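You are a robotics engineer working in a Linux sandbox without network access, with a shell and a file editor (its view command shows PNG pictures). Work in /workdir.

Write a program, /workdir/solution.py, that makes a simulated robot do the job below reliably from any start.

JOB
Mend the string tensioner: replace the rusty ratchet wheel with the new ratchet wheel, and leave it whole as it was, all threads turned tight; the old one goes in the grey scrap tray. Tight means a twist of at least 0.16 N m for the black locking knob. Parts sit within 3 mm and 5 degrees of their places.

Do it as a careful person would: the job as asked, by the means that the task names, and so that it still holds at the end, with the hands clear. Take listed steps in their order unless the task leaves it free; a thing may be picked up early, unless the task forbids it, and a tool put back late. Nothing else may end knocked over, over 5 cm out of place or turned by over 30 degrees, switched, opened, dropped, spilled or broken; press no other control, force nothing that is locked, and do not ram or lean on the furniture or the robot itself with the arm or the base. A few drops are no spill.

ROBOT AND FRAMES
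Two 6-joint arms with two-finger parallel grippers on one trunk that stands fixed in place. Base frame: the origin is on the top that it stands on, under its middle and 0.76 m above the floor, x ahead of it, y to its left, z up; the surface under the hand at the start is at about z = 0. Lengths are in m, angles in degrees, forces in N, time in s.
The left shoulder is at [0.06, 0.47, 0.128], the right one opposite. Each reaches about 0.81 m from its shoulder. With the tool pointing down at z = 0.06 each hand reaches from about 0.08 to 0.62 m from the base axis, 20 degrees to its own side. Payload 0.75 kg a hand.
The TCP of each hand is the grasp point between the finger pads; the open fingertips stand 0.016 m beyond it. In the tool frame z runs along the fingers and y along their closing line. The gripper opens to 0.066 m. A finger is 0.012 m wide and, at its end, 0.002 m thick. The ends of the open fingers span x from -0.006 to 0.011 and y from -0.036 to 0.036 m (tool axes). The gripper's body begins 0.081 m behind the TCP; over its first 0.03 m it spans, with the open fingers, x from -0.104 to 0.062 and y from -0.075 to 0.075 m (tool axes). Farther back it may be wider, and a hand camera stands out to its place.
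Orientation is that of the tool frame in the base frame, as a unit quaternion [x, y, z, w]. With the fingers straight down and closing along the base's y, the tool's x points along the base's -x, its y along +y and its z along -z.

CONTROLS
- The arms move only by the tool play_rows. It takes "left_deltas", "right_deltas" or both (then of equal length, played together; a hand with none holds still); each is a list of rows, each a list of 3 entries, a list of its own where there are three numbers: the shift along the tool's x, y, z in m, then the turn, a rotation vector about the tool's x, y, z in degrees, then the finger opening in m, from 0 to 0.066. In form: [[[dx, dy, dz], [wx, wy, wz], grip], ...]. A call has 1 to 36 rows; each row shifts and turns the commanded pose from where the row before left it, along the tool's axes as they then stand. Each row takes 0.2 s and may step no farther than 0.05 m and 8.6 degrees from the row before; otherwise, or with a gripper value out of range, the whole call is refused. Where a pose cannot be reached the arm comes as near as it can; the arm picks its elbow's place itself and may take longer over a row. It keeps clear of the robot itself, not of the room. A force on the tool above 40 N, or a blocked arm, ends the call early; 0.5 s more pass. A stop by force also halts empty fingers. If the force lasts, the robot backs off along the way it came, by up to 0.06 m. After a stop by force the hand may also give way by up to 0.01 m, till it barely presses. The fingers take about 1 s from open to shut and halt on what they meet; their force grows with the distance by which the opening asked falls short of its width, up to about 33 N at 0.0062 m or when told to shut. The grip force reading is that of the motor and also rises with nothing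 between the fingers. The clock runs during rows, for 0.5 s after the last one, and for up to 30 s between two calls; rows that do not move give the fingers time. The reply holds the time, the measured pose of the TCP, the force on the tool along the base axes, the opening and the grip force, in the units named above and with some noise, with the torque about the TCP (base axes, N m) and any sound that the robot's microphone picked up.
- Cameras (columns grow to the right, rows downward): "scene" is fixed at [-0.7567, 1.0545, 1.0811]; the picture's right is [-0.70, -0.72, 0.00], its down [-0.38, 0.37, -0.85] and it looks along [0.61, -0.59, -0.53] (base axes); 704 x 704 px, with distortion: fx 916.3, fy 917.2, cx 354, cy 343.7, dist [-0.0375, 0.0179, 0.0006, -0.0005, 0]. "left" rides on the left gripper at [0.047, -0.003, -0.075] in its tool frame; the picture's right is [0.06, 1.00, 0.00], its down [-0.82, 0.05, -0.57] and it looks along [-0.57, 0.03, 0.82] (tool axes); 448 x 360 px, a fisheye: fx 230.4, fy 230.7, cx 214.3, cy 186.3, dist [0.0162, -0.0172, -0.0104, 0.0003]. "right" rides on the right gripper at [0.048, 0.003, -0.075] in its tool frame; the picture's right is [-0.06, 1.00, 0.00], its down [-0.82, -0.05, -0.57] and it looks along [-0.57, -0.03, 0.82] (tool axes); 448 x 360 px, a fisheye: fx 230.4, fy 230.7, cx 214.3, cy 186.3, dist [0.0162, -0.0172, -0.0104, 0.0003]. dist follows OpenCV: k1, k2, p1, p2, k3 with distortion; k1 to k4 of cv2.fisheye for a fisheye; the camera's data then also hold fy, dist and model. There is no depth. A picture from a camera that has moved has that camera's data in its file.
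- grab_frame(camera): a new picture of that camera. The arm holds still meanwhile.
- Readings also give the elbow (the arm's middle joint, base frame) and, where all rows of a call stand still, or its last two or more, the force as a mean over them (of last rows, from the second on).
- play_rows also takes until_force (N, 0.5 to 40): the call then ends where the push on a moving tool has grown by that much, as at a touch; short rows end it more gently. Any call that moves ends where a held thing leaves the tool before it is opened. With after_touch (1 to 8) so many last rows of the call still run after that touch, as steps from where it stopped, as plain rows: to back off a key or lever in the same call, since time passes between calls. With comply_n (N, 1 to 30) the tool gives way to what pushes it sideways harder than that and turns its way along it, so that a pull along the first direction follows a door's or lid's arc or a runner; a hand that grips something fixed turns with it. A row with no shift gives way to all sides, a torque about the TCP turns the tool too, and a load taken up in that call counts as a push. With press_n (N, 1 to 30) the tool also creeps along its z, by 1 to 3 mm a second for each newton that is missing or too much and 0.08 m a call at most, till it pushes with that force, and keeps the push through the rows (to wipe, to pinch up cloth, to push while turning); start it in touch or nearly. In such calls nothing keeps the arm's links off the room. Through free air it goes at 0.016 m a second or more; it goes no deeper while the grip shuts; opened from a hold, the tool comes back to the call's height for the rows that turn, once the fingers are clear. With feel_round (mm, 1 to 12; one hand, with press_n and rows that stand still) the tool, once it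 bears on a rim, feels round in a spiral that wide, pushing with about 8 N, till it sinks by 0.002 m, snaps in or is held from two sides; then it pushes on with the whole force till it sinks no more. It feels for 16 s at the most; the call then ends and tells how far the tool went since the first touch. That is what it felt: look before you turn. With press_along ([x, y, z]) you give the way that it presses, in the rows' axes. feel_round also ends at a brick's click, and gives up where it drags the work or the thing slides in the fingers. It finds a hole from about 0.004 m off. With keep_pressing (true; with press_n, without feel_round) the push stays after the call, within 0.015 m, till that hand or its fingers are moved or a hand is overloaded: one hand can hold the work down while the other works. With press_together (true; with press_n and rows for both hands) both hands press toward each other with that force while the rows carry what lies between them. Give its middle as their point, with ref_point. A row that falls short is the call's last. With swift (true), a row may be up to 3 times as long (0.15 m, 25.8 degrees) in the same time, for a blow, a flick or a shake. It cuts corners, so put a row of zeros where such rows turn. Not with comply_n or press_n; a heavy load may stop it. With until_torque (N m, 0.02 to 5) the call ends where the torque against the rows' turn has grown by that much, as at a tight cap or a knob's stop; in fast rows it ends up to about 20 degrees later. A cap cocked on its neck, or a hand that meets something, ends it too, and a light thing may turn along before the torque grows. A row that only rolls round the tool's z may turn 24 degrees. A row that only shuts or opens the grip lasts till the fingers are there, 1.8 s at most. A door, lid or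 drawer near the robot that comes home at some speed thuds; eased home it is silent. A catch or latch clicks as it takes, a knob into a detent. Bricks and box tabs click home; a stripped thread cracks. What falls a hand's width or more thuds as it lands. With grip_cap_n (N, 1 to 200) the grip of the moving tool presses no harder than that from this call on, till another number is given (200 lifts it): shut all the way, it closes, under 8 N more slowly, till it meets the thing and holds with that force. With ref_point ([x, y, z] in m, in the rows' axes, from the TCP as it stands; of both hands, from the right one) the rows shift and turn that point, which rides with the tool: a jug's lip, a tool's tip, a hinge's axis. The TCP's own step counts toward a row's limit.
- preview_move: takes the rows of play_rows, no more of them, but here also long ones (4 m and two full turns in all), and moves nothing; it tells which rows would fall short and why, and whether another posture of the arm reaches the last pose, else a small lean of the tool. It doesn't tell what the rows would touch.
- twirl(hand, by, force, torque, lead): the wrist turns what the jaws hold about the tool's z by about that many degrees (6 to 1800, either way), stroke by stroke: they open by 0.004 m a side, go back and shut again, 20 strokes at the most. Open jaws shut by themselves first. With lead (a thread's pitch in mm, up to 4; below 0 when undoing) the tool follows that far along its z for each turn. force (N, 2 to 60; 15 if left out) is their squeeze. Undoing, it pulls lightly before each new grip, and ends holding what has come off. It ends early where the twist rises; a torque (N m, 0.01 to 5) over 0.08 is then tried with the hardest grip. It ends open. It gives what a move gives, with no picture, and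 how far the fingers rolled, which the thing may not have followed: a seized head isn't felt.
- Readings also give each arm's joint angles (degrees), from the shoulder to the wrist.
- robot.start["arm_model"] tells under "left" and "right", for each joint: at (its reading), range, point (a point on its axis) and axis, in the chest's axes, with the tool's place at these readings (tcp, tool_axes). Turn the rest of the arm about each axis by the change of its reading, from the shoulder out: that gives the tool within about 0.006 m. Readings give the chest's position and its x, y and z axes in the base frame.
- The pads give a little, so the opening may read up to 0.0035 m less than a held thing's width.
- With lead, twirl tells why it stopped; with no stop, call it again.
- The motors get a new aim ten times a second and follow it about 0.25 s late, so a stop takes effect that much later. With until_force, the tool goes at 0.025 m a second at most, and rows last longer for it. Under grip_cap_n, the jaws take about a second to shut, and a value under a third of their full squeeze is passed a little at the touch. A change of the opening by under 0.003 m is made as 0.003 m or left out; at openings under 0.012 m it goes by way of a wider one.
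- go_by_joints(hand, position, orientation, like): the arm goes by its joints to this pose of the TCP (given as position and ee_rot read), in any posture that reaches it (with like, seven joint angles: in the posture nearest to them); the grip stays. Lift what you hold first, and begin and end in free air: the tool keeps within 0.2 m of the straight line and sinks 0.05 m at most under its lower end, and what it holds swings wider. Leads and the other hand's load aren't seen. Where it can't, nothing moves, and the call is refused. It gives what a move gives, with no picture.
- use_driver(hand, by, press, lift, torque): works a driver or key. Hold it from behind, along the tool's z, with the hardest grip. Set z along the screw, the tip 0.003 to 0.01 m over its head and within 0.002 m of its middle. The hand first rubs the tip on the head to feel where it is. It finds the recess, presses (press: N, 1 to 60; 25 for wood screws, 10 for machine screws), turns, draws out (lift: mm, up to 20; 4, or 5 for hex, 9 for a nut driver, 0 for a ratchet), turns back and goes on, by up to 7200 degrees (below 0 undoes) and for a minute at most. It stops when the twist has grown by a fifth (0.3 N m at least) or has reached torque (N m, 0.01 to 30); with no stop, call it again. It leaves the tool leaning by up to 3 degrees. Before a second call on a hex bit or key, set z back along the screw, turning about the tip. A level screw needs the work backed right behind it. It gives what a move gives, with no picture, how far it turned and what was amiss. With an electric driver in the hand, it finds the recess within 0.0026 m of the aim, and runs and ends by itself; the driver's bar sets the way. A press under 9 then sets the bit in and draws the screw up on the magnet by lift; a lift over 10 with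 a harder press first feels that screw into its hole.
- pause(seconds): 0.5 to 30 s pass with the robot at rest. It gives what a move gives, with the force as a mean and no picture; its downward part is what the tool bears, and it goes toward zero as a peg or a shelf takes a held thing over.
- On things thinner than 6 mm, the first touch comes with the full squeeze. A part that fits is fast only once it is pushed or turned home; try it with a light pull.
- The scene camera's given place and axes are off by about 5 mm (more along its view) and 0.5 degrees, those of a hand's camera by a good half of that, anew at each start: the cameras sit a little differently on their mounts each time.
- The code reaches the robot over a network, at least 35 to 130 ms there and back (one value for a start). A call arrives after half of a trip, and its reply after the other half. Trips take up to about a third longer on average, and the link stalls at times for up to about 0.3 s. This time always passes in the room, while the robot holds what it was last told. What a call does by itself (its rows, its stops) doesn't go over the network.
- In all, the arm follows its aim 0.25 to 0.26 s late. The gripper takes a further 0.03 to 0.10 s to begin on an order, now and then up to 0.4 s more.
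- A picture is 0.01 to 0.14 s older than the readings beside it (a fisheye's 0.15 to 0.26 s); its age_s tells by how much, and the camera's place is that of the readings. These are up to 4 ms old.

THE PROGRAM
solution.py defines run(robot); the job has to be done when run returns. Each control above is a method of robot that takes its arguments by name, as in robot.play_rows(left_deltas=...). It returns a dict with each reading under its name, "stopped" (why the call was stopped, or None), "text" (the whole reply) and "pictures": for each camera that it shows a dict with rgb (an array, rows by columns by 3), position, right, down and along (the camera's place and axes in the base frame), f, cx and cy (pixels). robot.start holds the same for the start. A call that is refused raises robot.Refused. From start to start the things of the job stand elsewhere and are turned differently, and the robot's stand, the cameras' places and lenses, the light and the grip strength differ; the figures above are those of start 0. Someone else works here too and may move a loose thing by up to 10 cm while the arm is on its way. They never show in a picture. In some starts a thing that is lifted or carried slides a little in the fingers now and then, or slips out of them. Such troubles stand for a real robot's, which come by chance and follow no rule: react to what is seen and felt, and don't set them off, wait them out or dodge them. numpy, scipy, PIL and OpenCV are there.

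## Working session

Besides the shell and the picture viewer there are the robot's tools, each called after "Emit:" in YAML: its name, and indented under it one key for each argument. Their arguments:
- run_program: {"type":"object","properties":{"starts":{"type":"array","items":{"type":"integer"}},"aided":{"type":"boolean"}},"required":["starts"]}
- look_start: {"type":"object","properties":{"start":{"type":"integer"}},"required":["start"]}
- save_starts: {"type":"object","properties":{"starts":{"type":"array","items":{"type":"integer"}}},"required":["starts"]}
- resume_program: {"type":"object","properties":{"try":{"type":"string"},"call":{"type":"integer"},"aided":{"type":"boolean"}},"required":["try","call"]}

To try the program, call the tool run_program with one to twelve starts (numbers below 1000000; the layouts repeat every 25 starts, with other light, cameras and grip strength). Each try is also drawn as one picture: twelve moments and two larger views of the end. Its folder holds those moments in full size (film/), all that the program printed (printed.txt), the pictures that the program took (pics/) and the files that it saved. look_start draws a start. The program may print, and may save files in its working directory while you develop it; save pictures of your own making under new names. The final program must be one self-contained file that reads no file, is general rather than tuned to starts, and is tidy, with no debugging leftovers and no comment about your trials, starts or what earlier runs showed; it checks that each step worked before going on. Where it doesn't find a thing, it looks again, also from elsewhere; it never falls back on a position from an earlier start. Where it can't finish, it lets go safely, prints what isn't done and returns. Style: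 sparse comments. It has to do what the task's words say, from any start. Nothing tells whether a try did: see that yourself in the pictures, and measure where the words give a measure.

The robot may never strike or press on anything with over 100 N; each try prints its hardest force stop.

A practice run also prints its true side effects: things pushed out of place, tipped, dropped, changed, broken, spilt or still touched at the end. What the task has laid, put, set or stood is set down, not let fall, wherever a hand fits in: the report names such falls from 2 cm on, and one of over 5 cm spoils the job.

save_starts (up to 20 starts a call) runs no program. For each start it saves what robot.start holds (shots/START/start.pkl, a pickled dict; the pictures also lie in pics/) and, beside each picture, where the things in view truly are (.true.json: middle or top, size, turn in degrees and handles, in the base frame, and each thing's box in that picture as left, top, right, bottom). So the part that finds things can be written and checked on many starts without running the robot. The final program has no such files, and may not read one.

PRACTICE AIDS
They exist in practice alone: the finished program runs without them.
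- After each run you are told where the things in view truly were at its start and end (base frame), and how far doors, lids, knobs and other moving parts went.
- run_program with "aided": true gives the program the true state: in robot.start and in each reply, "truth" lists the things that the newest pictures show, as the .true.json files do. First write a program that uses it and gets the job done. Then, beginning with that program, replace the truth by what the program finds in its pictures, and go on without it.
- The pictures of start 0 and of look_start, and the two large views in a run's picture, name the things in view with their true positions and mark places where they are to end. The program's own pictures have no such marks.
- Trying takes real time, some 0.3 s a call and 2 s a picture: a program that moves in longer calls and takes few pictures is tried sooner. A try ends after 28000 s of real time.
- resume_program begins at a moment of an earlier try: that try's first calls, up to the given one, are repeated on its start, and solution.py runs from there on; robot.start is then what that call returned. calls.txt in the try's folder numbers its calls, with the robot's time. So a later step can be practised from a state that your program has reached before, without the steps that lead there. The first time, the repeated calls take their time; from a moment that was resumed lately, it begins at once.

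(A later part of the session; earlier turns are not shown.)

```bash
cd /workdir && ls && wc -l src/*.py && cat mk.sh && cat src/g_job.py
```

```text
an1.py
an10.py
an11.py
an12.py
an13.py
an14.py
an15.py
an16.py
an17.py
an18.py
an19.py
an2.py
an20.py
an21.py
an22.py
an23.py
an24.py
an25.py
an26.py
an27.py
an28.py
an29.py
an3.py
an30.py
an31.py
an32.py
an33.py
an34.py
an35.py
an36.py
an37.py
an38.py
an39.py
an4.py
an40.py
an41.py
an42.py
an43.py
an44.py
an45.py
an46.py
an47.py
an47l.py
an48.py
an49.py
an5.py
an50.py
an51.py
an52.py
an53.py
an54.py
an55.py
an56.py
an57.py
an58.py
an59.py
an6.py
an60.py
an61.py
an62.py
an63.py
an64.py
an65.py
an7.py
an8.py
an9.py
brief.sh
calls.py
core.py
e1.py
ed.py
kin.py
mk.sh
off.py
pics
replay.py
runs
sheet.py
shots
solution.py
src
src_017
src_024
src_026
src_028
src_030
src_035
start0
v
vis0.py
wl.py
  263 src/a_arm.py
  111 src/b_view.py
  147 src/c_edges.py
   92 src/d_calibrate.py
  246 src/e_things.py
  116 src/f_bench.py
  644 src/g_job.py
   28 src/t1.py
   22 src/t2.py
   41 src/t3.py
   32 src/t4.py
   49 src/t5.py
   17 src/t6.py
   26 src/t7.py
   20 src/t8.py
   18 src/t9.py
   28 src/tf.py
  100 src/tj.py
    8 src/x1.py
   28 src/z_dev.py
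 2036 total
#!/bin/bash
cd /workdir; cat src/[a-h]_*.py $(for t in "$@"; do echo src/$t.py; done) src/z_dev.py > solution.py; cat src/[a-h]_*.py > core.py; python3 -c "import solution"


SURVEY = ((0.27, 0.33, 0.25, 0), (0.12, 0.24, 0.22, 0), (0.2, 0.27, 0.17, -45), (0.3, 0.2, 0.2, 45),
          (0.19, 0.12, 0.25, 0), (0.24, 0.08, 0.2, -45), (0.22, 0.03, 0.21, 40))
PITCH = 0.00125
STROKE = np.radians(330)
CLIMB = PITCH * STROKE / (2 * np.pi)
KNOB_SEATED, KNOB_FREE = 0.133, 0.141  # heights of its top
MEETING = np.array([0.25, 0.0, 0.28])  # where one hand passes a part to the other
SQUEEZE = 30
TWIST = 0.3


def home_pose(arm):
    p = np.array([0.2, 0.36 * np.sign(arm.foot[1]), 0.2])
    return p, arm.upright(p)


def waiting_pose(arm):
    p = MEETING + [-0.03, 0.25 * np.sign(arm.foot[1]), -0.02]
    return p, arm.upright(p)


class Lost(Setback):
    """A thing is not where it was thought to be."""

    def __init__(self, thing):
        super().__init__(f"the {thing.name} is not where it should be")
        thing.lost = True


class Job(Bench):
    def __init__(self, robot):
        super().__init__()
        self.robot = robot
        self.arms = self.left, self.right = Arm(robot, "left"), Arm(robot, "right")
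        self.rusty, self.new, *self.spacers, self.knob = self.parts
        self.active = None
        self.tight = False

    # Moving

    def move(self, arm, poses, **options):
        stopped = arm.follow(poses, **options)
        if arm.holds and (stopped or arm.width < 0.012):
            self.check_hold(arm)
        if stopped and "until_force" not in options and np.linalg.norm(arm.p - poses[-1][0]) > 0.012:
            raise Setback(f"the {arm.side} arm was stopped")
        return stopped

    def lower(self, arm, p, R, force=8):
        """Comes down to a pose; False if something is in the way. Joint friction, too, stops it now and then."""
        stalls = 0
        for more in [0, 3, 5] + [7] * 9:
            z = arm.p[2]
            if not self.move(arm, [(p, R)], step=0.005, until_force=force + more) or arm.p[2] < p[2] + 0.005:
                return True
            stalls = stalls + 1 if arm.p[2] > z - 0.003 else 0
            if stalls > 1 and more > 3:
                break
        return False

    def rise(self, arm):
        p = arm.nearest(arm.p, self.safe_height(arm.p))
        if arm.p[2] < p[2] - 0.005:
            stretched = arm.beyond(p, p[2]) > -0.04
            self.move(arm, [(p, arm.upright(p, arm.turn) if stretched else arm.R)], step=0.012)

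    def travel(self, arm, p, R):
        """Goes to a pose by the near side of the table, low over the cloth and high over the tensioner."""
        if self.active not in (None, arm):
            self.retire(self.active)
        self.active = arm
        corners = [arm.p[:2], p[:2]]
        inner, outer = sorted(corners, key=lambda xy: abs(xy[1]))
        if outer[0] > inner[0] + 0.04 and apart(inner, outer) > 0.15:
            corners.insert(1, np.array([inner[0] + 0.03, outer[1]]))
        marks = np.r_[0.0, np.cumsum(apart(corners[1:], corners[:-1]))]
        ends = arm.lean_and_turn(arm.p, arm.R), arm.lean_and_turn(p, R)
        near = marks[-1] < 0.02 and abs(ends[0][1] - ends[1][1]) < 0.3
        poses = []
        for k in np.linspace(0.0, 1.0, int(max(marks[-1] / 0.025, abs(ends[0][1] - ends[1][1]) / 0.5)) + 2):
            way = k * marks[-1]
            xy = np.array([np.interp(way, marks, axis) for axis in np.transpose(corners)])
            xy = unit(xy) * max(apart(xy, TRUNK), min(0.14, *apart(corners[::len(corners) - 1], TRUNK)))
            lean, turn = ((1 - k) * a + k * b for a, b in zip(*ends))
            z = max(0.0 if near else self.safe_height(xy), arm.p[2] - way, p[2] - (marks[-1] - way))
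            poses.append((arm.nearest(xy, z), rot(lean) @ arm.upright(xy, turn)))
        self.move(arm, poses + [(p, R)], rest=0)
        arm.sync(arm.command)

    def retire(self, arm):
        if self.spindle is None:
            self.move(arm, [(arm.nearest(arm.p, 0.2), arm.R), home_pose(arm)], step=0.045)
        else:
            self.travel(arm, *home_pose(arm))
        self.active = None

    def other(self, arm):
        return self.left if arm is self.right else self.right

    def nearest_arm(self, *places):
        return min(self.arms, key=lambda arm: max(map(arm.distance, places)) - 0.03 * (arm is self.right))

    def worker(self, *places):
        """An arm that reaches all these places, if there is one."""
        arm = self.nearest_arm(*places)
        margin = 0.012 * (arm is self.left)
        return arm if all(arm.beyond(p, self.safe_height(p)) < -margin for p in places) else None

    # Finding things

    def survey(self, arm, around, span):
        """Calibrates an arm and finds the tensioner as that arm sees it."""
        side, views = np.sign(arm.foot[1]), []

        def look_from(p, turn):
            self.move(arm, [(p, arm.upright(p, np.radians(side * turn)))], step=0.045, rest=3)
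            views.append(arm.look())

        def knob_over(p, views):
            return self.knob.fit(views, at(p, KNOB_SEATED), LEVEL, [0.004, 0.004, 0.001, 0, 0, 0])

        def knob_score(p):
            return np.mean(sorted(knob_over(p, [view])[2] for view in views)[-2:])

        for shift in (0.0, -0.03, -0.015):
            for x, y, z, turn in SURVEY:
                look_from(np.array([x + shift, side * (y + shift), z]), turn)
            if not calibrate(arm, views):
                continue
            p, R, score = max(self.base.seek(views, around, span), key=lambda fit: fit[2] + knob_score(fit[0]))
            if score + knob_score(p) < 0.88:
                continue
            for turn in (50, -50) if arm.beyond(p, 0.175) < 0.03 else (10, -10):
                look_from(arm.nearest(p, 0.175), turn)
            calibrate(arm, views)
            top, _, score = knob_over(p, views[-2:])
            if score > 0.35:
                self.base.p, self.base.R, _ = self.base.fit(views[-3:], p, R)
                self.retire(arm)
                return views, top, self.base.yaw
        raise Trouble("the tensioner was not found")

    def find_things(self):
        left_views, seen, seen_yaw = self.survey(self.left, np.array([0.22, -0.03]), 0.25)
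        right_views, top, yaw = self.survey(self.right, seen, 0.12)
        self.left.shift_frame(seen, top, wrap(yaw - seen_yaw, np.pi))
        for view in left_views:
            view.place(self.left.errors)
        self.spindle = top[:2]
        self.bare = bare_cloth(left_views) | bare_cloth(right_views)
        self.leaflet = Leaflet(self.bare, left_views + right_views)
        self.clutter = find_racket(left_views)
        for points in self.clutter:
            cv2.fillConvexPoly(self.bare, TABLE.cells(points).astype(np.int32), 0)
        for part in [self.rusty, self.knob] + self.spacers:
            part.p = self.seat(part)
        self.tray.p, self.tray.R, score = self.tray.seek(right_views, np.array([0.25, -0.33]), 0.22)[0]
        if score < 0.55:
            self.locate(self.tray, self.right)
        self.new.p, self.new.R, score = max(
            [(at((0.22, 0.22), 0.02), LEVEL, 0.0)] + [fit for view in left_views[:5] for fit in self.new.seek(view)
                                                     if not self.claimed(self.new, fit[0])], key=lambda fit: fit[2])
        p, R, borne = self.board.seek(left_views, self.new.p, 0.1)[0]
        if borne > 0.45:
            self.board.p, self.board.R = p, R
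        if score < 0.42:
            self.search(self.new)

    def look_round(self, arm, place, z=0.18):
        views, p = [], arm.nearest(place, z)
        for turn in np.radians([-110, 0, 110]):
            self.travel(arm, p, arm.upright(p, turn))
            views.append(arm.look())
        return views

    def locate(self, box, arm):
        """Finds the tray or the base anew."""
        place = box.p
        for z in (0.2, 0.24):
            p, R, score = box.seek(self.look_round(arm, place, z), box.p, 0.15)[0]
            if score > 0.5:
                box.p, box.R, box.lost = p, R, False
                return
            place = p
        raise Trouble(f"the {box.name} was not found")

    def check_base(self, view):
        _, R, score = self.base.fit([view], self.base.p, self.base.R)
        if score < 0.4:
            raise Lost(self.base)
        self.base.R = R

    def follow_base(self):
        """Finds the tensioner anew, and its spindle by the uppermost part."""
        stack = [part for part in self.parts if self.on_spindle(part) and not part.lost]
        self.locate(self.base, self.nearest_arm(self.spindle))
        self.shift_spindle(self.base.p[:2] - self.spindle)
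        if stack and self.confirm(stack[-1], stack[-1].p, LEVEL):
            self.shift_spindle(stack[-1].p[:2] - self.spindle)

    def refit(self, part, view, spread):
        """Takes a part's pose from a close view; gives how far it lay from where it was thought to be."""
        threaded = self.on_spindle(part)
        level = [spread, spread, spread / 2, 0, 0, 0]
        if threaded:
            p, R, score = part.fit([self.past_spindle(view, part)], part.p, part.R, level)
        else:
            p, R, score = part.fit([view], part.p, part.R, level[:3] + [0.1, 0.1, 0])
        if score < 0.33:
            if threaded:
                self.check_base(view)
            raise Lost(part)
        if not threaded and R[2, 2] > np.cos(np.radians(7)):
            p, R, _ = part.fit([view], p, LEVEL, level, reach=4)
        moved = np.linalg.norm(p - part.p)
        if threaded and part is not self.knob:
            # The base stands loose and may creep.
            self.shift_spindle((p[:2] - self.spindle) * (0.7 if apart(p, self.spindle) > 0.0025 else 0.15))
        part.p, part.R = p, R
        return moved

    def confirm(self, part, p, R):
        """Looks at a place from two sides for a part standing there."""
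        arm, views = self.nearest_arm(p), []
        over = p + 0.06 * R[:, 2]
        over = arm.nearest(over, max(self.safe_height(over), p[2] + 0.06))
        for turn in np.radians([-40, 40]):
            self.travel(arm, over, arm.upright(over, turn))
            views.append(arm.look())
        if apart(p, self.spindle) < 0.01:
            p, R, score = part.fit([self.past_spindle(view, part) for view in views], p, R, [0.004] * 3 + [0] * 3, 10)
            found, upended = score > 0.36, part.upended
        else:
            p, R, score, upended = part.fit_loose(views, [(p, R), (at(p, part.height), R)], reach=10)
            found = score > 0.42 and p[2] > part.height - 0.004
        if found:
            part.p, part.R, part.upended, part.lost = p, R, upended, False
        return found

    def search(self, part):
        """Looks for a part: on the spindle, round where it was, and then all over the table."""
        last, tried = part.p, []
        if apart(last, self.spindle) < 0.08 and self.confirm(part, self.seat(part), LEVEL):
            return
        for place in [last] + [last[:2] + 0.12 * toward(a) for a in np.radians([180, -60, 60])] + [
                (x, y) for y in (-0.15, -0.3, 0.15, 0.3) for x in (0.12, 0.28)]:
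            place = np.array([np.clip(place[0], 0.12, max(0.28, last[0])), place[1]])
            views = self.look_round(self.nearest_arm(place), place)
            guesses = sorted((fit for view in views for fit in part.seek(view, LEANINGS)), key=lambda fit: -fit[2])
            for p, R, score in guesses:
                if score > 0.44 and not self.claimed(part, p) and all(apart(p, other) > 0.01 for other in tried):
                    if self.confirm(part, p, R):
                        return
                    tried.append(p)
        raise Trouble(f"the {part.name} was not found")

    def review(self):
        """Makes sure of all parts that lie loose."""
        for part in self.parts:
            if not self.on_spindle(part) and not self.confirm(part, part.p, part.R):
                self.search(part)

    # Holding things

    def check_hold(self, arm):
        if arm.width > 0.012:
            arm.play([arm.command] * 4)
        if arm.width < 0.012:
            part, arm.holds = arm.holds, None
            part.p = arm.p.copy()
            raise Lost(part)

    def in_hand(self, arm):
        """Sees how the held part lies in the fingers."""
        part, view, best = arm.holds, arm.look(), 0.3
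        for shift, tilt in [((0, 0), 0.0), ((0, 0.004), 0.0), ((0, 0.008), 0.0), ((0, -0.004), 0.0),
                            ((0.004, 0), 0.0), ((-0.004, 0), 0.0), ((0, 0), 0.2), ((0, 0), -0.2)]:
            p = view.tool_p + view.tool_R @ (part.held_p + [shift[0], 0, shift[1]])
            R = view.tool_R @ rot([0, tilt, 0]) @ part.held_R
            p, R, score = part.fit([view], p, R, [0.003, 0.001, 0.002, 0.01, 0.1, 0])
            if score > best + 0.03:
                best, part.p, part.R = score, p, R
        if best == 0.3 or arm.width < 0.012:
            self.check_hold(arm)
            part.p, part.R = view.tool_p + view.tool_R @ part.held_p, view.tool_R @ part.held_R
        part.held_p, part.held_R = (part.p - view.tool_p) @ view.tool_R, view.tool_R.T @ part.R
        return view.without(part.hull(part.p, part.R, 0.002))

    def check_level(self, part):
        if part.held_R[2, 2] > -np.cos(np.radians(14)):
            raise Setback(f"the {part.name} is held askew")

    def holding_pose(self, arm, bottom, R):
        """The tool's pose, near R, with which the part it holds stands level on a point."""
        part = arm.holds
        if (R @ part.held_R)[2, 2] < np.cos(np.radians(3)):
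            R = turn_onto(R @ part.held_R[:, 2], UP) @ R
        return bottom - R @ (part.held_p - part.height * part.held_R[:, 2]), R

    def grip_axes(self, arm, part):
        """The tool's axes for taking a part. Near the robot's body or far from it the hand may have to lean."""
< truncated lines 419-422 >
...(apart(places, TRUNK)) > 0.15 and min(arm.distance(places)) > 0.2 and arm.beyond(places[1], LOW) < 0
                and part.R[2, 2] > np.cos(np.radians(20))):
            return self.grip_choices(arm, part)[0][0]
        body = min(TRUNK, arm.foot[:2], key=lambda xy: apart(xy, part.p))
        margin = 0.005 * at(unit(body - part.p[:2]), 0.0)
        over = arm.nearest(unit(part.p[:2]) * max(apart(part.p, TRUNK), 0.1), HOVER)
        self.travel(arm, over, arm.upright(over))
        for R, _ in self.grip_choices(arm, part, (0, -15, 15, -30, 30))[:120]:
            if arm.beyond(part.p - 0.25 * (R[:, 2] + UP), LOW) < 0 and arm.reaches(part.tool_at(R) + margin, R):
                return R
        raise Trouble(f"the {part.name} cannot be reached")

    def reach_round(self, arm, part, wanted=None):
        """Brings the open fingers round a part."""
        threaded = self.on_spindle(part)
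        for _ in range(4):
            R = self.grip_axes(arm, part) if wanted is None else wanted
            self.travel(arm, at(self.spindle, HOVER) if threaded else part.tool_at(R) - 0.05 * R[:, 2], R)
            before = part.R[:, 2]
            if self.refit(part, arm.look(), 0.004) < 0.005 and before @ part.R[:, 2] > 0.995:
                break
        if threaded and np.linalg.norm(part.p - self.seat(part)) < 0.003:
            part.p = self.seat(part)
        self.close_in(arm, part, R, feel=not threaded)

    def close_in(self, arm, part, R, feel):
        """Goes the last bit till the fingers are seen round the part; on the table it feels for what is in the way."""
        lead = np.zeros(3)
        for within in (0.0025, 0.003, 0.003, 0.004, 0.004):
            p = part.tool_at(R) + lead
            self.move(arm, [(p - (0.035 if feel else 0.015) * R[:, 2], R)], step=0.012)
            if not feel:
                self.move(arm, [(p, R)], step=0.005)
            elif not self.lower(arm, p, R):
                self.clutter.append(arm.p + np.array([TIPS + [0, y, 0] for y in (-OPEN / 2, OPEN / 2)]) @ arm.R.T)
                self.rise(arm)
                self.review()
                break
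            view = arm.look()
            self.refit(part, view, 0.002)
            if np.abs((view.tool_p - part.tool_at(view.tool_R)) @ view.tool_R).max() < within:
                x, _, z = part.R[:, 2] @ view.tool_R
                part.held_p, part.held_R = (part.p - view.tool_p) @ view.tool_R, rot([0, np.arctan(x / z), 0]) @ DOWN
                return
            lead = np.clip(0.3 * lead + 0.7 * (p - arm.p), -0.006, 0.006)
        raise Setback(f"the fingers did not come round the {part.name}")

    def let_go(self, arm):
        part, arm.holds = arm.holds, None
        part.p, part.R = arm.p + arm.R @ part.held_p, LEVEL
        if self.on_spindle(part):
            part.p = self.seat(part)
        arm.set_grip(OPEN)
        self.move(arm, [(arm.p - 0.035 * arm.R[:, 2], arm.R)], step=0.015)
        self.refit(part, arm.look(), 0.002)

    def take(self, arm, part):
        self.reach_round(arm, part)
        threaded = self.on_spindle(part)
        arm.set_grip(0.0, grip_cap_n=SQUEEZE)
        arm.holds = part
        self.check_hold(arm)
        self.move(arm, [(at(arm.p, HOVER) if threaded else arm.p + 0.025 * part.R[:, 2], arm.R)], step=0.012)

    def set_down(self, arm, spot, R):
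        """Lowers the held part from over a spot and lets it go; not if something is in the way."""
        self.move(arm, [(arm.p - UP * 0.008, arm.R)], step=0.004)
        if not self.lower(arm, *self.holding_pose(arm, spot - UP * 0.001, R)):
            self.move(arm, [self.holding_pose(arm, spot + UP * 0.04, R)])
            return False
        self.let_go(arm)
        return True

    def lay_aside(self, arm, near, also=None):
        """Sets the held part down where this arm, and also another, can take it up again."""
        part = arm.holds
        for attempt in range(4):
            spot, R = self.free_spot(part, [arm] if also in (None, arm) else [arm, also], near)
            part.p = spot + UP * part.height
            self.travel(arm, *self.holding_pose(arm, spot + UP * 0.04, R))
            self.in_hand(arm)
            if self.set_down(arm, spot, R):
                return self.review() if attempt else None
            self.bare[apart(TABLE.points(0.0), spot) < 0.05] = 0
        raise Trouble(f"there is no room for the {part.name}")

    def face_other(self, arm, roll, short):
        """Points the hand across at the other, this far short of where they meet."""
        side = np.sign(arm.foot[1])
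        R = rot([-side * np.pi / 2, 0, 0]) @ pointing_down(-side * np.pi / 2) @ rot(-side * roll * UP)
        self.move(arm, [waiting_pose(arm), (MEETING - short * R[:, 2], R)])
        return R

    def turn_over(self, part):
        """Passes a part to the other hand, which takes it from its other side."""
        giver = self.nearest_arm(part.under_wrist)
        taker = self.other(giver)
        self.take(giver, part)
        self.check_level(part)
        self.travel(giver, *waiting_pose(giver))
        try:
            self.face_other(giver, 0.0, 0.0)
            self.in_hand(giver)
            R = self.face_other(taker, np.pi / 2, 0.08)
            other_side = part.turned_over()
            other_side.p, other_side.R = part.p - part.height * part.R[:, 2], part.R @ DOWN
            self.refit(other_side, taker.look(), 0.005)
            self.close_in(taker, other_side, R, feel=False)
            taker.set_grip(0.0, grip_cap_n=SQUEEZE)
            if taker.width > part.radius:
                giver.set_grip(OPEN)
                part.held_p, part.held_R, part.upended = other_side.held_p, other_side.held_R, other_side.upended
                giver.holds, taker.holds = None, part
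        finally:
            idle, self.active = (giver, taker) if taker.holds else (taker, giver)
            idle.set_grip(OPEN)
            self.move(idle, [(idle.p - 0.07 * idle.R[:, 2], idle.R), waiting_pose(idle)])
            self.move(self.active, [waiting_pose(self.active)])
            self.move(idle, [home_pose(idle)])
        self.lay_aside(self.active, self.active.p, self.nearest_arm(self.spindle))
        if not self.confirm(part, part.p, part.R):
            raise Lost(part)
        if part.upended:
            raise Setback(f"the {part.name} still lies upside down")

    # The steps of the job

    def free_hand(self):
        arm = self.active
        if arm:
            if not arm.holds:
                arm.set_grip(OPEN)
            self.rise(arm)
            if arm.holds:
                self.lay_aside(arm, arm.p, self.nearest_arm(self.spindle))

    def recover(self):
        self.free_hand()
        if self.base.lost:
            self.follow_base()
        for part in self.parts:
            if part.lost:
                self.search(part)

    def persist(self, step, part):
        setback = None
        for _ in range(8):
            try:
                if setback:
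                    print(f"Trying again: {setback}.")
                    self.recover()
                return step(part)
            except Setback as error:
                setback = error
        raise Trouble(str(setback))

    def bring(self, part, goal):
        """Takes a part with an arm that reaches the goal; the other arm hands it over if need be."""
        if not self.worker(part.under_wrist, goal):
            arm = self.nearest_arm(part.under_wrist)
            self.take(arm, part)
            self.lay_aside(arm, (0.18, 0.0), self.other(arm))
        arm = self.worker(part.under_wrist, goal)
        if not arm:
            raise Setback(f"the {part.name} is out of reach")
        self.take(arm, part)
        self.check_level(part)
        return arm

    def park(self, part):
        if self.base.distance(part.p) > part.radius + 0.005:
            return
        arm = self.nearest_arm(part.under_wrist)
        if part is self.knob and self.on_spindle(part):
            self.unscrew(arm)
        else:
            self.take(arm, part)
        self.lay_aside(arm, (0.12, 0.22 * np.sign(arm.foot[1])))

    def scrapped(self):
        return not self.rusty.lost and self.tray.distance(self.rusty.p, -0.02) == 0 and self.rusty.p[2] < 0.025

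    def scrap(self, part):
        if self.scrapped():
            return
        tray = self.tray
        arm = self.bring(part, tray.p)
        for _ in range(4):
            R = arm.upright(tray.p, wrap(tray.yaw + np.pi / 2 - arm.heading(tray.p), np.pi))
            self.travel(arm, *self.holding_pose(arm, at(tray.p, 0.06), R))
            p, turned, score = tray.fit([self.in_hand(arm)], tray.p, tray.R, reach=8)
            if score > 0.5:
                tray.p, tray.R = p, turned
                if self.set_down(arm, at(tray.p, 0.004), R):
                    return
            self.locate(tray, arm)
        raise Trouble("the rusty wheel does not go into the tray")

    def enter(self, arm, depth):
        """Feels the held part onto the spindle's tip."""
        part, R = arm.holds, self.spindle_axes(arm)
        self.travel(arm, *self.holding_pose(arm, at(self.spindle, SPINDLE_TIP + 0.02), R))
        for offset in [np.zeros(2)] * 3 + [0.0012 * toward(a) for a in np.radians([0, 180, 90, 270])]:
            self.check_base(self.in_hand(arm))
            self.check_level(part)
            p, tool = self.holding_pose(arm, at(self.spindle + offset, SPINDLE_TIP + 0.004), R)
            arm.aim(p, tool)
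            for _ in range(2):
                self.move(arm, [(at(arm.p, p[2] - depth - 0.008), tool)], step=0.002, until_force=8)
                self.in_hand(arm)
                bottom = part.p - part.height * part.R[:, 2]
                if bottom[2] < SPINDLE_TIP - depth + 0.003 and apart(bottom, self.spindle) < 0.004:
                    return
                if bottom[2] > SPINDLE_TIP:
                    break
            self.move(arm, [(at(arm.p, p[2] + 0.012), arm.R)], step=0.008)
        self.base.lost = True
        raise Setback(f"the {part.name} did not go onto the spindle")

    def seated(self, part):
        return not part.lost and self.on_spindle(part) and abs(part.p[2] - self.seat(part)[2]) < 0.0045

    def mount(self, part):
        if self.seated(part):
            return
        if part.upended:
            self.turn_over(part)
        arm = self.bring(part, self.spindle)
        self.enter(arm, 0.012)
        p, R = self.holding_pose(arm, at(self.spindle, part.seat - 0.002), self.spindle_axes(arm))
        if not self.lower(arm, p, R, force=10) and arm.p[2] > p[2] + 0.015:
            raise Setback(f"the {part.name} jams on the spindle")
        self.let_go(arm)
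        if not self.seated(part):
            raise Setback(f"the {part.name} is not down on its seat")

    def regrip(self, arm, turn, top):
        arm.set_grip(0.046, rest=0)
        arm.roll(turn)
        p = top + UP * self.knob.grip[2]
        if not -0.0045 < arm.p[2] - p[2] < 0.0035 or apart(arm.p, p) > 0.003 or arm.R[2, 2] > -np.cos(np.radians(2.5)):
            arm.set_grip(OPEN, rest=0)
            arm.aim(p, turn_onto(arm.R[:, 2], -UP) @ arm.R, within=0.001)
        arm.set_grip(0.0, rest=1, grip_cap_n=SQUEEZE)

    def unscrew(self, arm):
        knob = self.knob
        self.reach_round(arm, knob, arm.upright(self.spindle, -STROKE / 2))
        arm.set_grip(0.0, grip_cap_n=SQUEEZE)
        self.tight = False
        top = at(self.spindle, knob.p[2])
        for _ in range(14):
            arm.roll(STROKE / 2)
            top[2] = min(top[2] + CLIMB, KNOB_FREE)
            if top[2] > KNOB_FREE - CLIMB / 2:
                command, knob.held_p = arm.command.copy(), (top - arm.p) @ arm.R
                self.move(arm, [(arm.p + UP * 0.004, arm.R)], step=0.002)
                if arm.force[2] > -11 and not self.move(arm, [(at(arm.p, HOVER), arm.R)], step=0.003, until_force=9):
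                    arm.holds = knob
                    return self.check_hold(arm)
                arm.play([command] * 2)
            self.regrip(arm, -STROKE / 2, top)
        raise Setback("the knob did not come off")

    def screw_on(self, knob):
        if self.tight:
            return
        if self.on_spindle(knob):
            arm = self.nearest_arm(self.spindle)
            self.reach_round(arm, knob, arm.upright(self.spindle, STROKE / 2))
            arm.set_grip(0.0, grip_cap_n=SQUEEZE)
        else:
            arm = self.bring(knob, self.spindle)
            self.enter(arm, 0.006)
            arm.holds = None
        top = at(self.spindle, knob.p[2])
        for _ in range(12):
            turn = arm.turn
            snug = arm.roll(-STROKE / 2, until_torque=0.12)
            top[2] = max(top[2] - CLIMB * (turn - arm.turn) / STROKE, KNOB_SEATED)
            self.regrip(arm, 0.0 if snug else STROKE / 2, top)
            if snug:
                break
        arm.set_grip(0.0, grip_cap_n=200)
        stopped = arm.roll(arm.turn - np.radians(100), pace=3, until_torque=TWIST) or ""
        arm.set_grip(OPEN)
        self.rise(arm)
        knob.p, knob.R = self.seat(knob), LEVEL
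        self.refit(knob, arm.look(), 0.002)
        if "torque" not in stopped:
            raise Setback("the knob is not tight yet")
        if not self.seated(knob):
            self.park(knob)
            raise Setback("the knob jammed above its seat")
        self.tight = True

    def check_scrap(self, part):
        if not self.confirm(part, part.p, part.R):
            self.locate(self.tray, self.active)
            raise Lost(part)
        self.scrap(part)

    def steps(self):
        return ([(self.park, part) for part in [self.knob] + self.spacers[::-1]] + [(self.scrap, self.rusty)]
                + [(self.mount, part) for part in [self.new] + self.spacers]
                + [(self.screw_on, self.knob), (self.check_scrap, self.rusty)])

    def run(self):
        for arm in self.arms:
            arm.sync()
        self.find_things()
        for step, part in self.steps():
            self.persist(step, part)
        self.retire(self.active)

    def undone(self):
        if self.spindle is None:
            return ["the tensioner is untouched"]
        faults = [] if self.scrapped() else ["the rusty wheel is not in the tray"]
        faults += [f"the {part.name} is not in its place" for part in [self.new] + self.spacers if not self.seated(part)]
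        return faults + ([] if self.tight else ["the knob is not tightened"])

    def give_up(self):
        for _ in range(2):
            with contextlib.suppress(Trouble, self.robot.Refused):
                self.free_hand()
                if self.active:
                    self.retire(self.active)


def run(robot):
    job = Job(robot)
    try:
        job.run()
        print("The tensioner is mended.")
    except (Trouble, robot.Refused) as trouble:
        job.give_up()
        print(f"Stopped, as {trouble}. Not done: {'; '.join(job.undone()) or 'the last check'}.")
```

```bash
cd /workdir && cat src/f_bench.py
```

```text
HOVER, LOW = 0.165, 0.075  # heights of the TCP over the spindle and over the open table
TRUNK = np.zeros(2)


def hand_gap(points, p, R, inner):
    """About how near the open hand comes to some points; its fingers will close in to inner."""
    x, y, z = ((points - p) @ R).T
    back = TIPS[2] - z
    finger = np.max([-back, np.abs(x - TIPS[0]) - 0.006 - 0.1 * back, inner - np.abs(y),
                     0.85 * (np.abs(y) - 0.036 - 0.6 * back)], 0)
    body = np.max([z + BODY, np.abs(x + 0.021) - 0.083, np.abs(y) - 0.075], 0)
    return np.minimum(finger, body).min()


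def slab(low, high, z):
    return Grid(low, np.add(high, 0.001), 0.004).points(z).reshape(-1, 3)


def pillar(radius, height):
    return np.vstack([ring(radius, z).points for z in np.arange(height, 0.0, -0.01)])


class Bench:
    """What is known of the things on the table."""

    def __init__(self):
        self.parts = make_parts()
        self.base = Box("tensioner base", 0.1885, 0.123, 0.019, -1, 0.008)
        self.tray = Box("grey scrap tray", 0.118, 0.098, 0.031, 0, 0.012)
        self.board = Box("spare part board", 0.09, 0.09, 0.008, -1, 0.004)
        self.spindle, self.leaflet, self.clutter = None, None, []
        self.bare = np.zeros(TABLE.x.shape, np.uint8)

    def safe_height(self, xy):
        """How low the hand may travel and turn at a place."""
        room = min(apart(xy, self.spindle) - 0.06, 2 * (apart(xy, TRUNK) - 0.12))
        return max(np.clip(HOVER - 1.1 * room, LOW, HOVER), self.leaflet.headroom(xy))

    def on_spindle(self, part):
        return part.p is not None and apart(part.p, self.spindle) < 0.01 and part.p[2] < 0.2

    def seat(self, part):
        return at(self.spindle, part.seat + part.height)

    def shift_spindle(self, shift):
        stack = [part for part in self.parts if self.on_spindle(part)]
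        self.spindle = self.spindle + shift
        self.base.p = at(self.spindle, self.base.height)
        for part in stack:
            part.p = at(self.spindle, part.p[2])

    def past_spindle(self, view, part):
        """A view without the length of the spindle that stands above a part."""
        top = part.seat + part.height + 0.008
        if top > SPINDLE_TIP:
            return view
        return view.without(at(self.spindle, 0.0) + np.vstack([ring(0.0058, z).points for z in (top, SPINDLE_TIP)]))

    def others(self, part):
        return [other for other in self.parts if other is not part and other.p is not None and not other.lost]

    def claimed(self, part, p):
        """Whether another part is known to be at a place."""
        return any(np.linalg.norm(p - other.p) < 0.02 for other in self.others(part))

    def obstacles(self, part):
        """Clouds of points on all that stands round a part."""
        base, tray, board = self.base, self.tray, self.board
        clouds = self.clutter + [other.hull(other.p, other.R) for other in self.others(part)]
        clouds += [at(part.p, 0.0) + slab((-0.05, -0.05), (0.05, 0.05), 0.0),
                   at(self.spindle, 0.0) + pillar(0.005, 0.125), pillar(0.05, 0.15), self.leaflet.points,
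                   base.p + slab(-base.size / 2, base.size / 2, 0.0) @ base.R.T,
                   np.vstack([tray.rim, tray.rim - UP * 0.015])]
        # The base's post and pawl, whichever way round it stands.
        clouds += [at(base.p, 0.0) + base.R @ (way * at(xy, 0.0)) + pillar(0.009, height)
                   for xy, height in (((0.074, -0.023), 0.054), ((-0.053, 0.006), 0.042)) for way in (1, -1)]
        if board.p is not None:
            clouds += [board.p + slab(-board.size / 2, board.size / 2, 0.0) @ board.R.T,
                       board.p + ring(0.005, 0.012).points]
        return clouds

    def grip_choices(self, arm, part, pitches=(0,)):
        """Tool axes for taking a loose part, and how cramped the hand is in them; the roomiest first."""
        clouds, choices = self.obstacles(part), []
        for pitch in np.radians(pitches):
            for turn in np.radians(np.arange(-135, 136, 7.5)):
                R = turn_onto(UP, part.R[:, 2]) @ arm.upright(part.p, turn) @ rot([0, pitch, 0])
                gaps = np.array([hand_gap(cloud, part.tool_at(R), R, part.radius - 0.002) for cloud in clouds])
                choices.append((R, np.exp(-gaps / 0.005).sum() + 0.02 * turn ** 2 + pitch ** 2 + 2 * (1 + R[2, 2])))
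        return sorted(choices, key=lambda choice: choice[1])

    def spindle_axes(self, arm):
        """Fingers across the base, where they miss its pawl and post."""
        return arm.upright(self.spindle, wrap(self.base.yaw - arm.heading(self.spindle), np.pi))

    def free_spot(self, part, arms, near):
        """A bare place for a part that these arms reach, as near to another as may be, and the first arm's axes."""
        grid = TABLE.coarser(4)
        xy = grid.points(0.0)[..., :2]
        room = cv2.distanceTransform(self.bare, cv2.DIST_L2, 5)[::4, ::4] * TABLE.cell
        gaps = [room - 0.035, grid.x - 0.06, 0.47 - np.abs(grid.y), apart(xy, TRUNK) - 0.175,
                apart(xy, self.spindle) - 0.125, (0.04 - self.leaflet.headroom(xy)) / 2]
        gaps += [box.distance(xy) - part.radius - 0.025 for box in (self.base, self.tray, self.board)
                 if box.p is not None]
        gaps += [apart(xy, other.p) - other.radius - part.radius - 0.027 for other in self.others(part)]
        for arm in arms:
            gaps += [arm.distance(xy) - 0.22, -5 * (arm.beyond(xy, LOW) + 0.008)]
        cost = apart(xy, near) + sum((np.minimum(gap, 0) / 0.015) ** 2 for gap in gaps)
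        choices = []
        for spot, score in peaks(-cost, grid, 20):
            part.p, part.R = at(spot, part.height), LEVEL
            R, cramp = self.grip_choices(arms[0], part)[0]
            choices.append((2 * cramp - score, at(spot, 0.0), R))
        return min(choices, key=lambda choice: choice[0])[1:]
```

```bash
cd /workdir && grep -n "def grip_axes" -A 18 src/g_job.py && cat src/a_arm.py
```

```text
302:    def grip_axes(self, arm, part):
303-        """The tool's axes for taking a part. Near the robot's body or far from it the hand may have to lean."""
304-        if self.on_spindle(part):
305-            return self.spindle_axes(arm)
306-        places = [part.p, part.under_wrist]
307-        if (min(apart(places, TRUNK)) > 0.15 and min(arm.distance(places)) > 0.2 and arm.beyond(places[1], LOW) < 0
308-                and part.R[2, 2] > np.cos(np.radians(20))):
309-            return self.grip_choices(arm, part)[0][0]
310-        body = min(TRUNK, arm.foot[:2], key=lambda xy: apart(xy, part.p))
311-        margin = 0.005 * at(unit(body - part.p[:2]), 0.0)
312-        over = arm.nearest(unit(part.p[:2]) * max(apart(part.p, TRUNK), 0.1), HOVER)
313-        self.travel(arm, over, arm.upright(over))
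314-        for R, _ in self.grip_choices(arm, part, (0, -15, 15, -30, 30))[:120]:
315-            if arm.beyond(part.p - 0.25 * (R[:, 2] + UP), LOW) < 0 and arm.reaches(part.tool_at(R) + margin, R):
316-                return R
317-        raise Trouble(f"the {part.name} cannot be reached")
318-
319-    def reach_round(self, arm, part, wanted=None):
320-        """Brings the open fingers round a part."""
"""Mend the string tensioner: swap the rusty ratchet wheel for the new one."""
import contextlib
import copy

import cv2
import numpy as np
from scipy.optimize import least_squares
from scipy.spatial.transform import Rotation

UP = np.array([0.0, 0.0, 1.0])
LEVEL = np.eye(3)
DOWN = np.diag([-1.0, 1.0, -1.0])
OPEN = 0.066
TIPS = np.array([0.003, 0.0, 0.016])  # between the fingertips, in tool axes
JOINTS = [0, 1, 3, 4, 5, 6]


class Trouble(Exception):
    """The job cannot be finished."""


class Setback(Trouble):
    """A step has failed and may be tried again."""


def rot(vector):
    return Rotation.from_rotvec(vector).as_matrix()


def rotvec(matrix):
    return Rotation.from_matrix(matrix).as_rotvec()


def unit(v):
    return v / np.linalg.norm(v, axis=-1, keepdims=True)


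def wrap(angle, period=2 * np.pi):
    return (angle + period / 2) % period - period / 2


def at(xy, z):
    return np.array([xy[0], xy[1], z])


def toward(yaw):
    return np.array([np.cos(yaw), np.sin(yaw)])


def apart(a, b):
    return np.linalg.norm(np.asarray(a)[..., :2] - np.asarray(b)[..., :2], axis=-1)


def pointing_down(yaw):
    """The tool pointing down, its camera looking toward yaw and its fingers closing across it."""
    return rot(UP * yaw) @ DOWN


def turn_onto(a, b):
    axis = np.cross(a, b)
    return rot(axis * np.arctan2(np.linalg.norm(axis), a @ b) / (np.linalg.norm(axis) + 1e-12))


def given_pose(picture):
    axes = np.array([picture["right"], picture["down"], picture["along"]]).T
    return rot(rotvec(axes)), np.array(picture["position"], float)


class Arm:
    """One arm, driven in true poses: its joint offsets and joint friction are taken into account."""

    def __init__(self, robot, side):
        self.robot, self.side = robot, side
        model = robot.start["arm_model"][side]
        chest = np.array(robot.start["chest position"])
        self.q0 = np.radians(model["at"])[JOINTS]
        self.limits = np.radians(model["range"])[JOINTS]
        self.points = np.array(model["point"])[JOINTS] + chest
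        self.axes = unit(np.array(model["axis"])[JOINTS])
        self.p0 = np.array(model["tcp"]) + chest
        self.R0 = rot(rotvec(np.array(model["tool_axes"]).T))
        self.foot = at(self.points[0], 0.0)
        R, t = given_pose(robot.start["pictures"][side])
        self.eye_R, self.eye_t = self.R0.T @ R, self.R0.T @ (t - self.p0)
        # Offsets of five joints, the foot's turn and shift, the camera mount's turn and shift.
        self.errors = np.zeros(17)
        self.trim = np.zeros((2, 6))
        self.grip, self.holds = OPEN, None
        self.read(robot.start)
        self.command = self.q.copy()

    def fk(self, q, jacobian=False):
        R, t, axes, points = np.eye(3), np.zeros(3), [], []
        for axis, point, r in zip(self.axes, self.points, rot(self.axes * (q - self.q0)[:, None])):
            axes.append(R @ axis)
            points.append(R @ point + t)
            t = t + R @ (point - r @ point)
            R = R @ r
        p = R @ self.p0 + t
        if not jacobian:
            return p, R @ self.R0
        axes = np.array(axes)
        return p, R @ self.R0, np.vstack([np.cross(axes, p - np.array(points)).T, axes.T])

    def ik(self, p, R, q):
        q = q.copy()
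        for _ in range(60):
            now_p, now_R, J = self.fk(q, True)
            miss = np.r_[p - now_p, rotvec(R @ now_R.T)]
            if np.abs(miss).max() < 1e-6:
                return q
            step = np.linalg.solve(J.T @ J + 1e-6 * np.eye(6), J.T @ miss)
            q += step * min(1.0, 0.25 / np.abs(step).max())
        raise Setback(f"the {self.side} arm cannot reach {np.round(p, 3)}")

    def true_pose(self, q, errors):
        p, R = self.fk(q + np.r_[0.0, errors[:5]])
        lean = rot(errors[5:8])
        return self.foot + errors[8:11] + lean @ (p - self.foot), lean @ R

    def joints_for(self, p, R, near):
        offsets, lean = np.r_[0.0, self.errors[:5]], rot(self.errors[5:8])
        return self.ik(self.foot + lean.T @ (p - self.foot - self.errors[8:11]), lean.T @ R, near + offsets) - offsets

    def shift_frame(self, seen, true, turn):
        """Moves the arm's idea of the room, so that what it saw at one place lies at another."""
        turn = rot(UP * turn)
        self.errors[5:8] = rotvec(turn @ rot(self.errors[5:8]))
        self.errors[8:11] = at(true, 0.0) + turn @ (self.foot + self.errors[8:11] - at(seen, 0.0)) - self.foot
        self.read(self.reply)

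    def read(self, reply):
        self.reply = reply
        q = np.radians(reply[self.side + "_joint angles"])[JOINTS]
        p, _, J = self.fk(q, True)
        miss = np.array(reply[self.side + "_position"]) - p
        self.q = q + np.linalg.solve(J[:3].T @ J[:3] + 0.02 * np.eye(6), J[:3].T @ miss)
        self.p, self.R = self.true_pose(self.q, self.errors)
        self.width = reply[self.side + "_gripper_width"]
        self.force = np.array(reply.get(self.side + "_mean force", reply[self.side + "_wrist_force"]))
        return reply

    def heading(self, xy):
        return np.arctan2(xy[1] - self.foot[1], xy[0] - self.foot[0])

    def upright(self, xy, turn=0.0):
        return pointing_down(self.heading(xy) + turn)

    def lean_and_turn(self, p, R):
        lean = turn_onto(-UP, R[:, 2])
        ahead = -(lean.T @ R)[:, 0]
        return rotvec(lean), wrap(np.arctan2(ahead[1], ahead[0]) - self.heading(p))

    def distance(self, xy):
        return apart(xy, self.foot + self.errors[8:11])

    def beyond(self, xy, z):
        """How far a place lies outside the reach of the hand pointing down."""
        return self.distance(xy) - np.interp(z, [0.075, 0.165, 0.2, 0.25], [0.578, 0.55, 0.53, 0.495])

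    def nearest(self, xy, z):
        shift = np.clip(0.0, self.beyond(xy, z), self.distance(xy) - 0.18)
        return at(xy[:2] - shift * toward(self.heading(xy)), z)

    def lag(self, q, way):
        """Where each joint comes to rest beside its command after moving the given way."""
        load = 0.49 * np.sin(q[1] + 0.2) + 0.3 * np.sin(q[1] + q[2])
        ahead = np.radians([-0.18, -0.45 + 1.2 * load, 0.15, -0.2, -0.35, -0.1])
        back = np.radians([0.1, 0.55 + 3.3 * load, 0.9, 0.15, 0.25, 0.1])
        return np.where(way > 0, ahead + self.trim[0], back + self.trim[1])

    def play(self, commands, **options):
        rows = []
        p, R = self.fk(self.command)
        for command in commands:
            to_p, to_R = self.fk(command)
            shift, turn = R.T @ (to_p - p), np.degrees(rotvec(R.T @ to_R))
            n = int(max(np.linalg.norm(shift) / 0.049, np.linalg.norm(turn) / 8.5)) + 1
            part = rot(np.radians(turn) / n)
            for _ in range(n):
                rows.append([(shift / n).tolist(), (turn / n).tolist(), self.grip])
                shift = part.T @ shift
            p, R = to_p, to_R
        self.command = commands[-1].copy()
        return self.send(rows, **options)

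    def send(self, rows, **options):
        for i in range(0, len(rows), 36):
            reply = self.read(self.robot.play_rows(**{self.side + "_deltas": rows[i:i + 36]}, **options))
            if reply["stopped"] or "out of reach" in reply["text"]:
                self.sync()
                return reply["stopped"] or "out of reach"
        return None

    def follow(self, poses, step=0.03, rest=2, **options):
        """Goes through true poses in straight lines; returns why it was stopped, if it was."""
        p, R, path = self.p, self.R, [self.q]
        for to_p, to_R in poses:
            turn = rotvec(R.T @ to_R)
            n = int(max(np.linalg.norm(to_p - p) / step, np.linalg.norm(turn) / np.radians(6.5))) + 1
            for k in np.arange(1, n + 1) / n:
                path.append(self.joints_for(p + k * (to_p - p), R @ rot(k * turn), path[-1]))
            p, R = to_p, to_R
        return self.trace(path[1:], rest, **options)

    def trace(self, path, rest=2, **options):
        """Leads each joint's command by its friction; a joint that need hardly move is left at rest."""
        anchor, way = self.q.copy(), np.zeros(6)
        command, commands = self.command.copy(), []
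        for q in path:
            ahead = (q - anchor) * way > 0
            moves = ahead | (np.abs(q - anchor) > np.radians([0.12, 0.1, 0.12, 0.25, 0.15, 0.3]))
            way, anchor = np.where(moves, np.sign(q - anchor), way), np.where(moves, q, anchor)
            command = np.where(moves, q - self.lag(q, way), command)
            commands.append(command)
        return self.play(commands + [command] * rest, **options)

    def reaches(self, p, R):
        """Whether the hand can turn to these axes where it is, and then go to the place."""
        (now_p, now_R), (to_p, to_R) = self.fk(self.command), self.fk(self.joints_for(p, R, self.q))
        rows = [[[0, 0, 0], np.degrees(rotvec(now_R.T @ to_R)).tolist(), self.grip],
                [((to_p - now_p) @ to_R).tolist(), [0, 0, 0], self.grip]]
        return "fall short" not in self.robot.preview_move(**{self.side + "_deltas": rows})["text"]

    def aim(self, p, R, within=0.0006):
        """Comes down to a pose with a run-up of every joint, anew till friction is allowed for."""
        goal = self.joints_for(p, R, self.q)
        run = self.joints_for(p + UP * 0.01, R, goal) - goal
        run = np.where(run >= 0, 1, -1) * np.maximum(np.abs(run), np.radians(0.8))
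        run[[0, 3, 5]] = np.radians([0.8, 1.0, 1.0])
        for _ in range(7):
            self.trace([goal + k * run for k in (1.0, 1.0, 0.75, 0.5, 0.25, 0.0)], rest=3)
            if apart(self.p, p) < within:
                return
            self.trim[(run > 0).astype(int), range(6)] += np.clip(0.8 * (self.q - goal), -0.005, 0.005)

    @property
    def turn(self):
        return self.lean_and_turn(self.p, self.R)[1]

    def roll(self, turn, pace=23.9, **options):
        """Brings the hand to a turn, anticlockwise as seen from above, by its last joint alone."""
        angle = self.turn - turn
        n = int(abs(np.degrees(angle)) / pace) + 1
        self.command[5] += angle * np.sign(self.axes[5] @ self.R0[:, 2])
        rows = [[[0, 0, 0], [0, 0, np.degrees(angle) / n], self.grip]] * n + [[[0, 0, 0], [0, 0, 0], self.grip]]
        return self.send(rows, **options)

    def sync(self, command=None):
        """Sets the robot's commanded pose, which stops and long chains of rows leave uncertain."""
        self.command = (self.q if command is None else command).copy()
        p, R = self.fk(self.command)
        with contextlib.suppress(self.robot.Refused):
            self.read(self.robot.go_by_joints(hand=self.side, position=p.tolist(),
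                                              orientation=Rotation.from_matrix(R).as_quat().tolist(),
                                              like=self.reply[self.side + "_joint angles"]))

    def set_grip(self, width, rest=2, **options):
        self.grip = float(np.clip(width, 0.0, OPEN))
        return self.play([self.command] * (1 + rest), **options)

    def look(self):
        return View(self.robot.grab_frame(camera=self.side)["pictures"][self.side], self)
```

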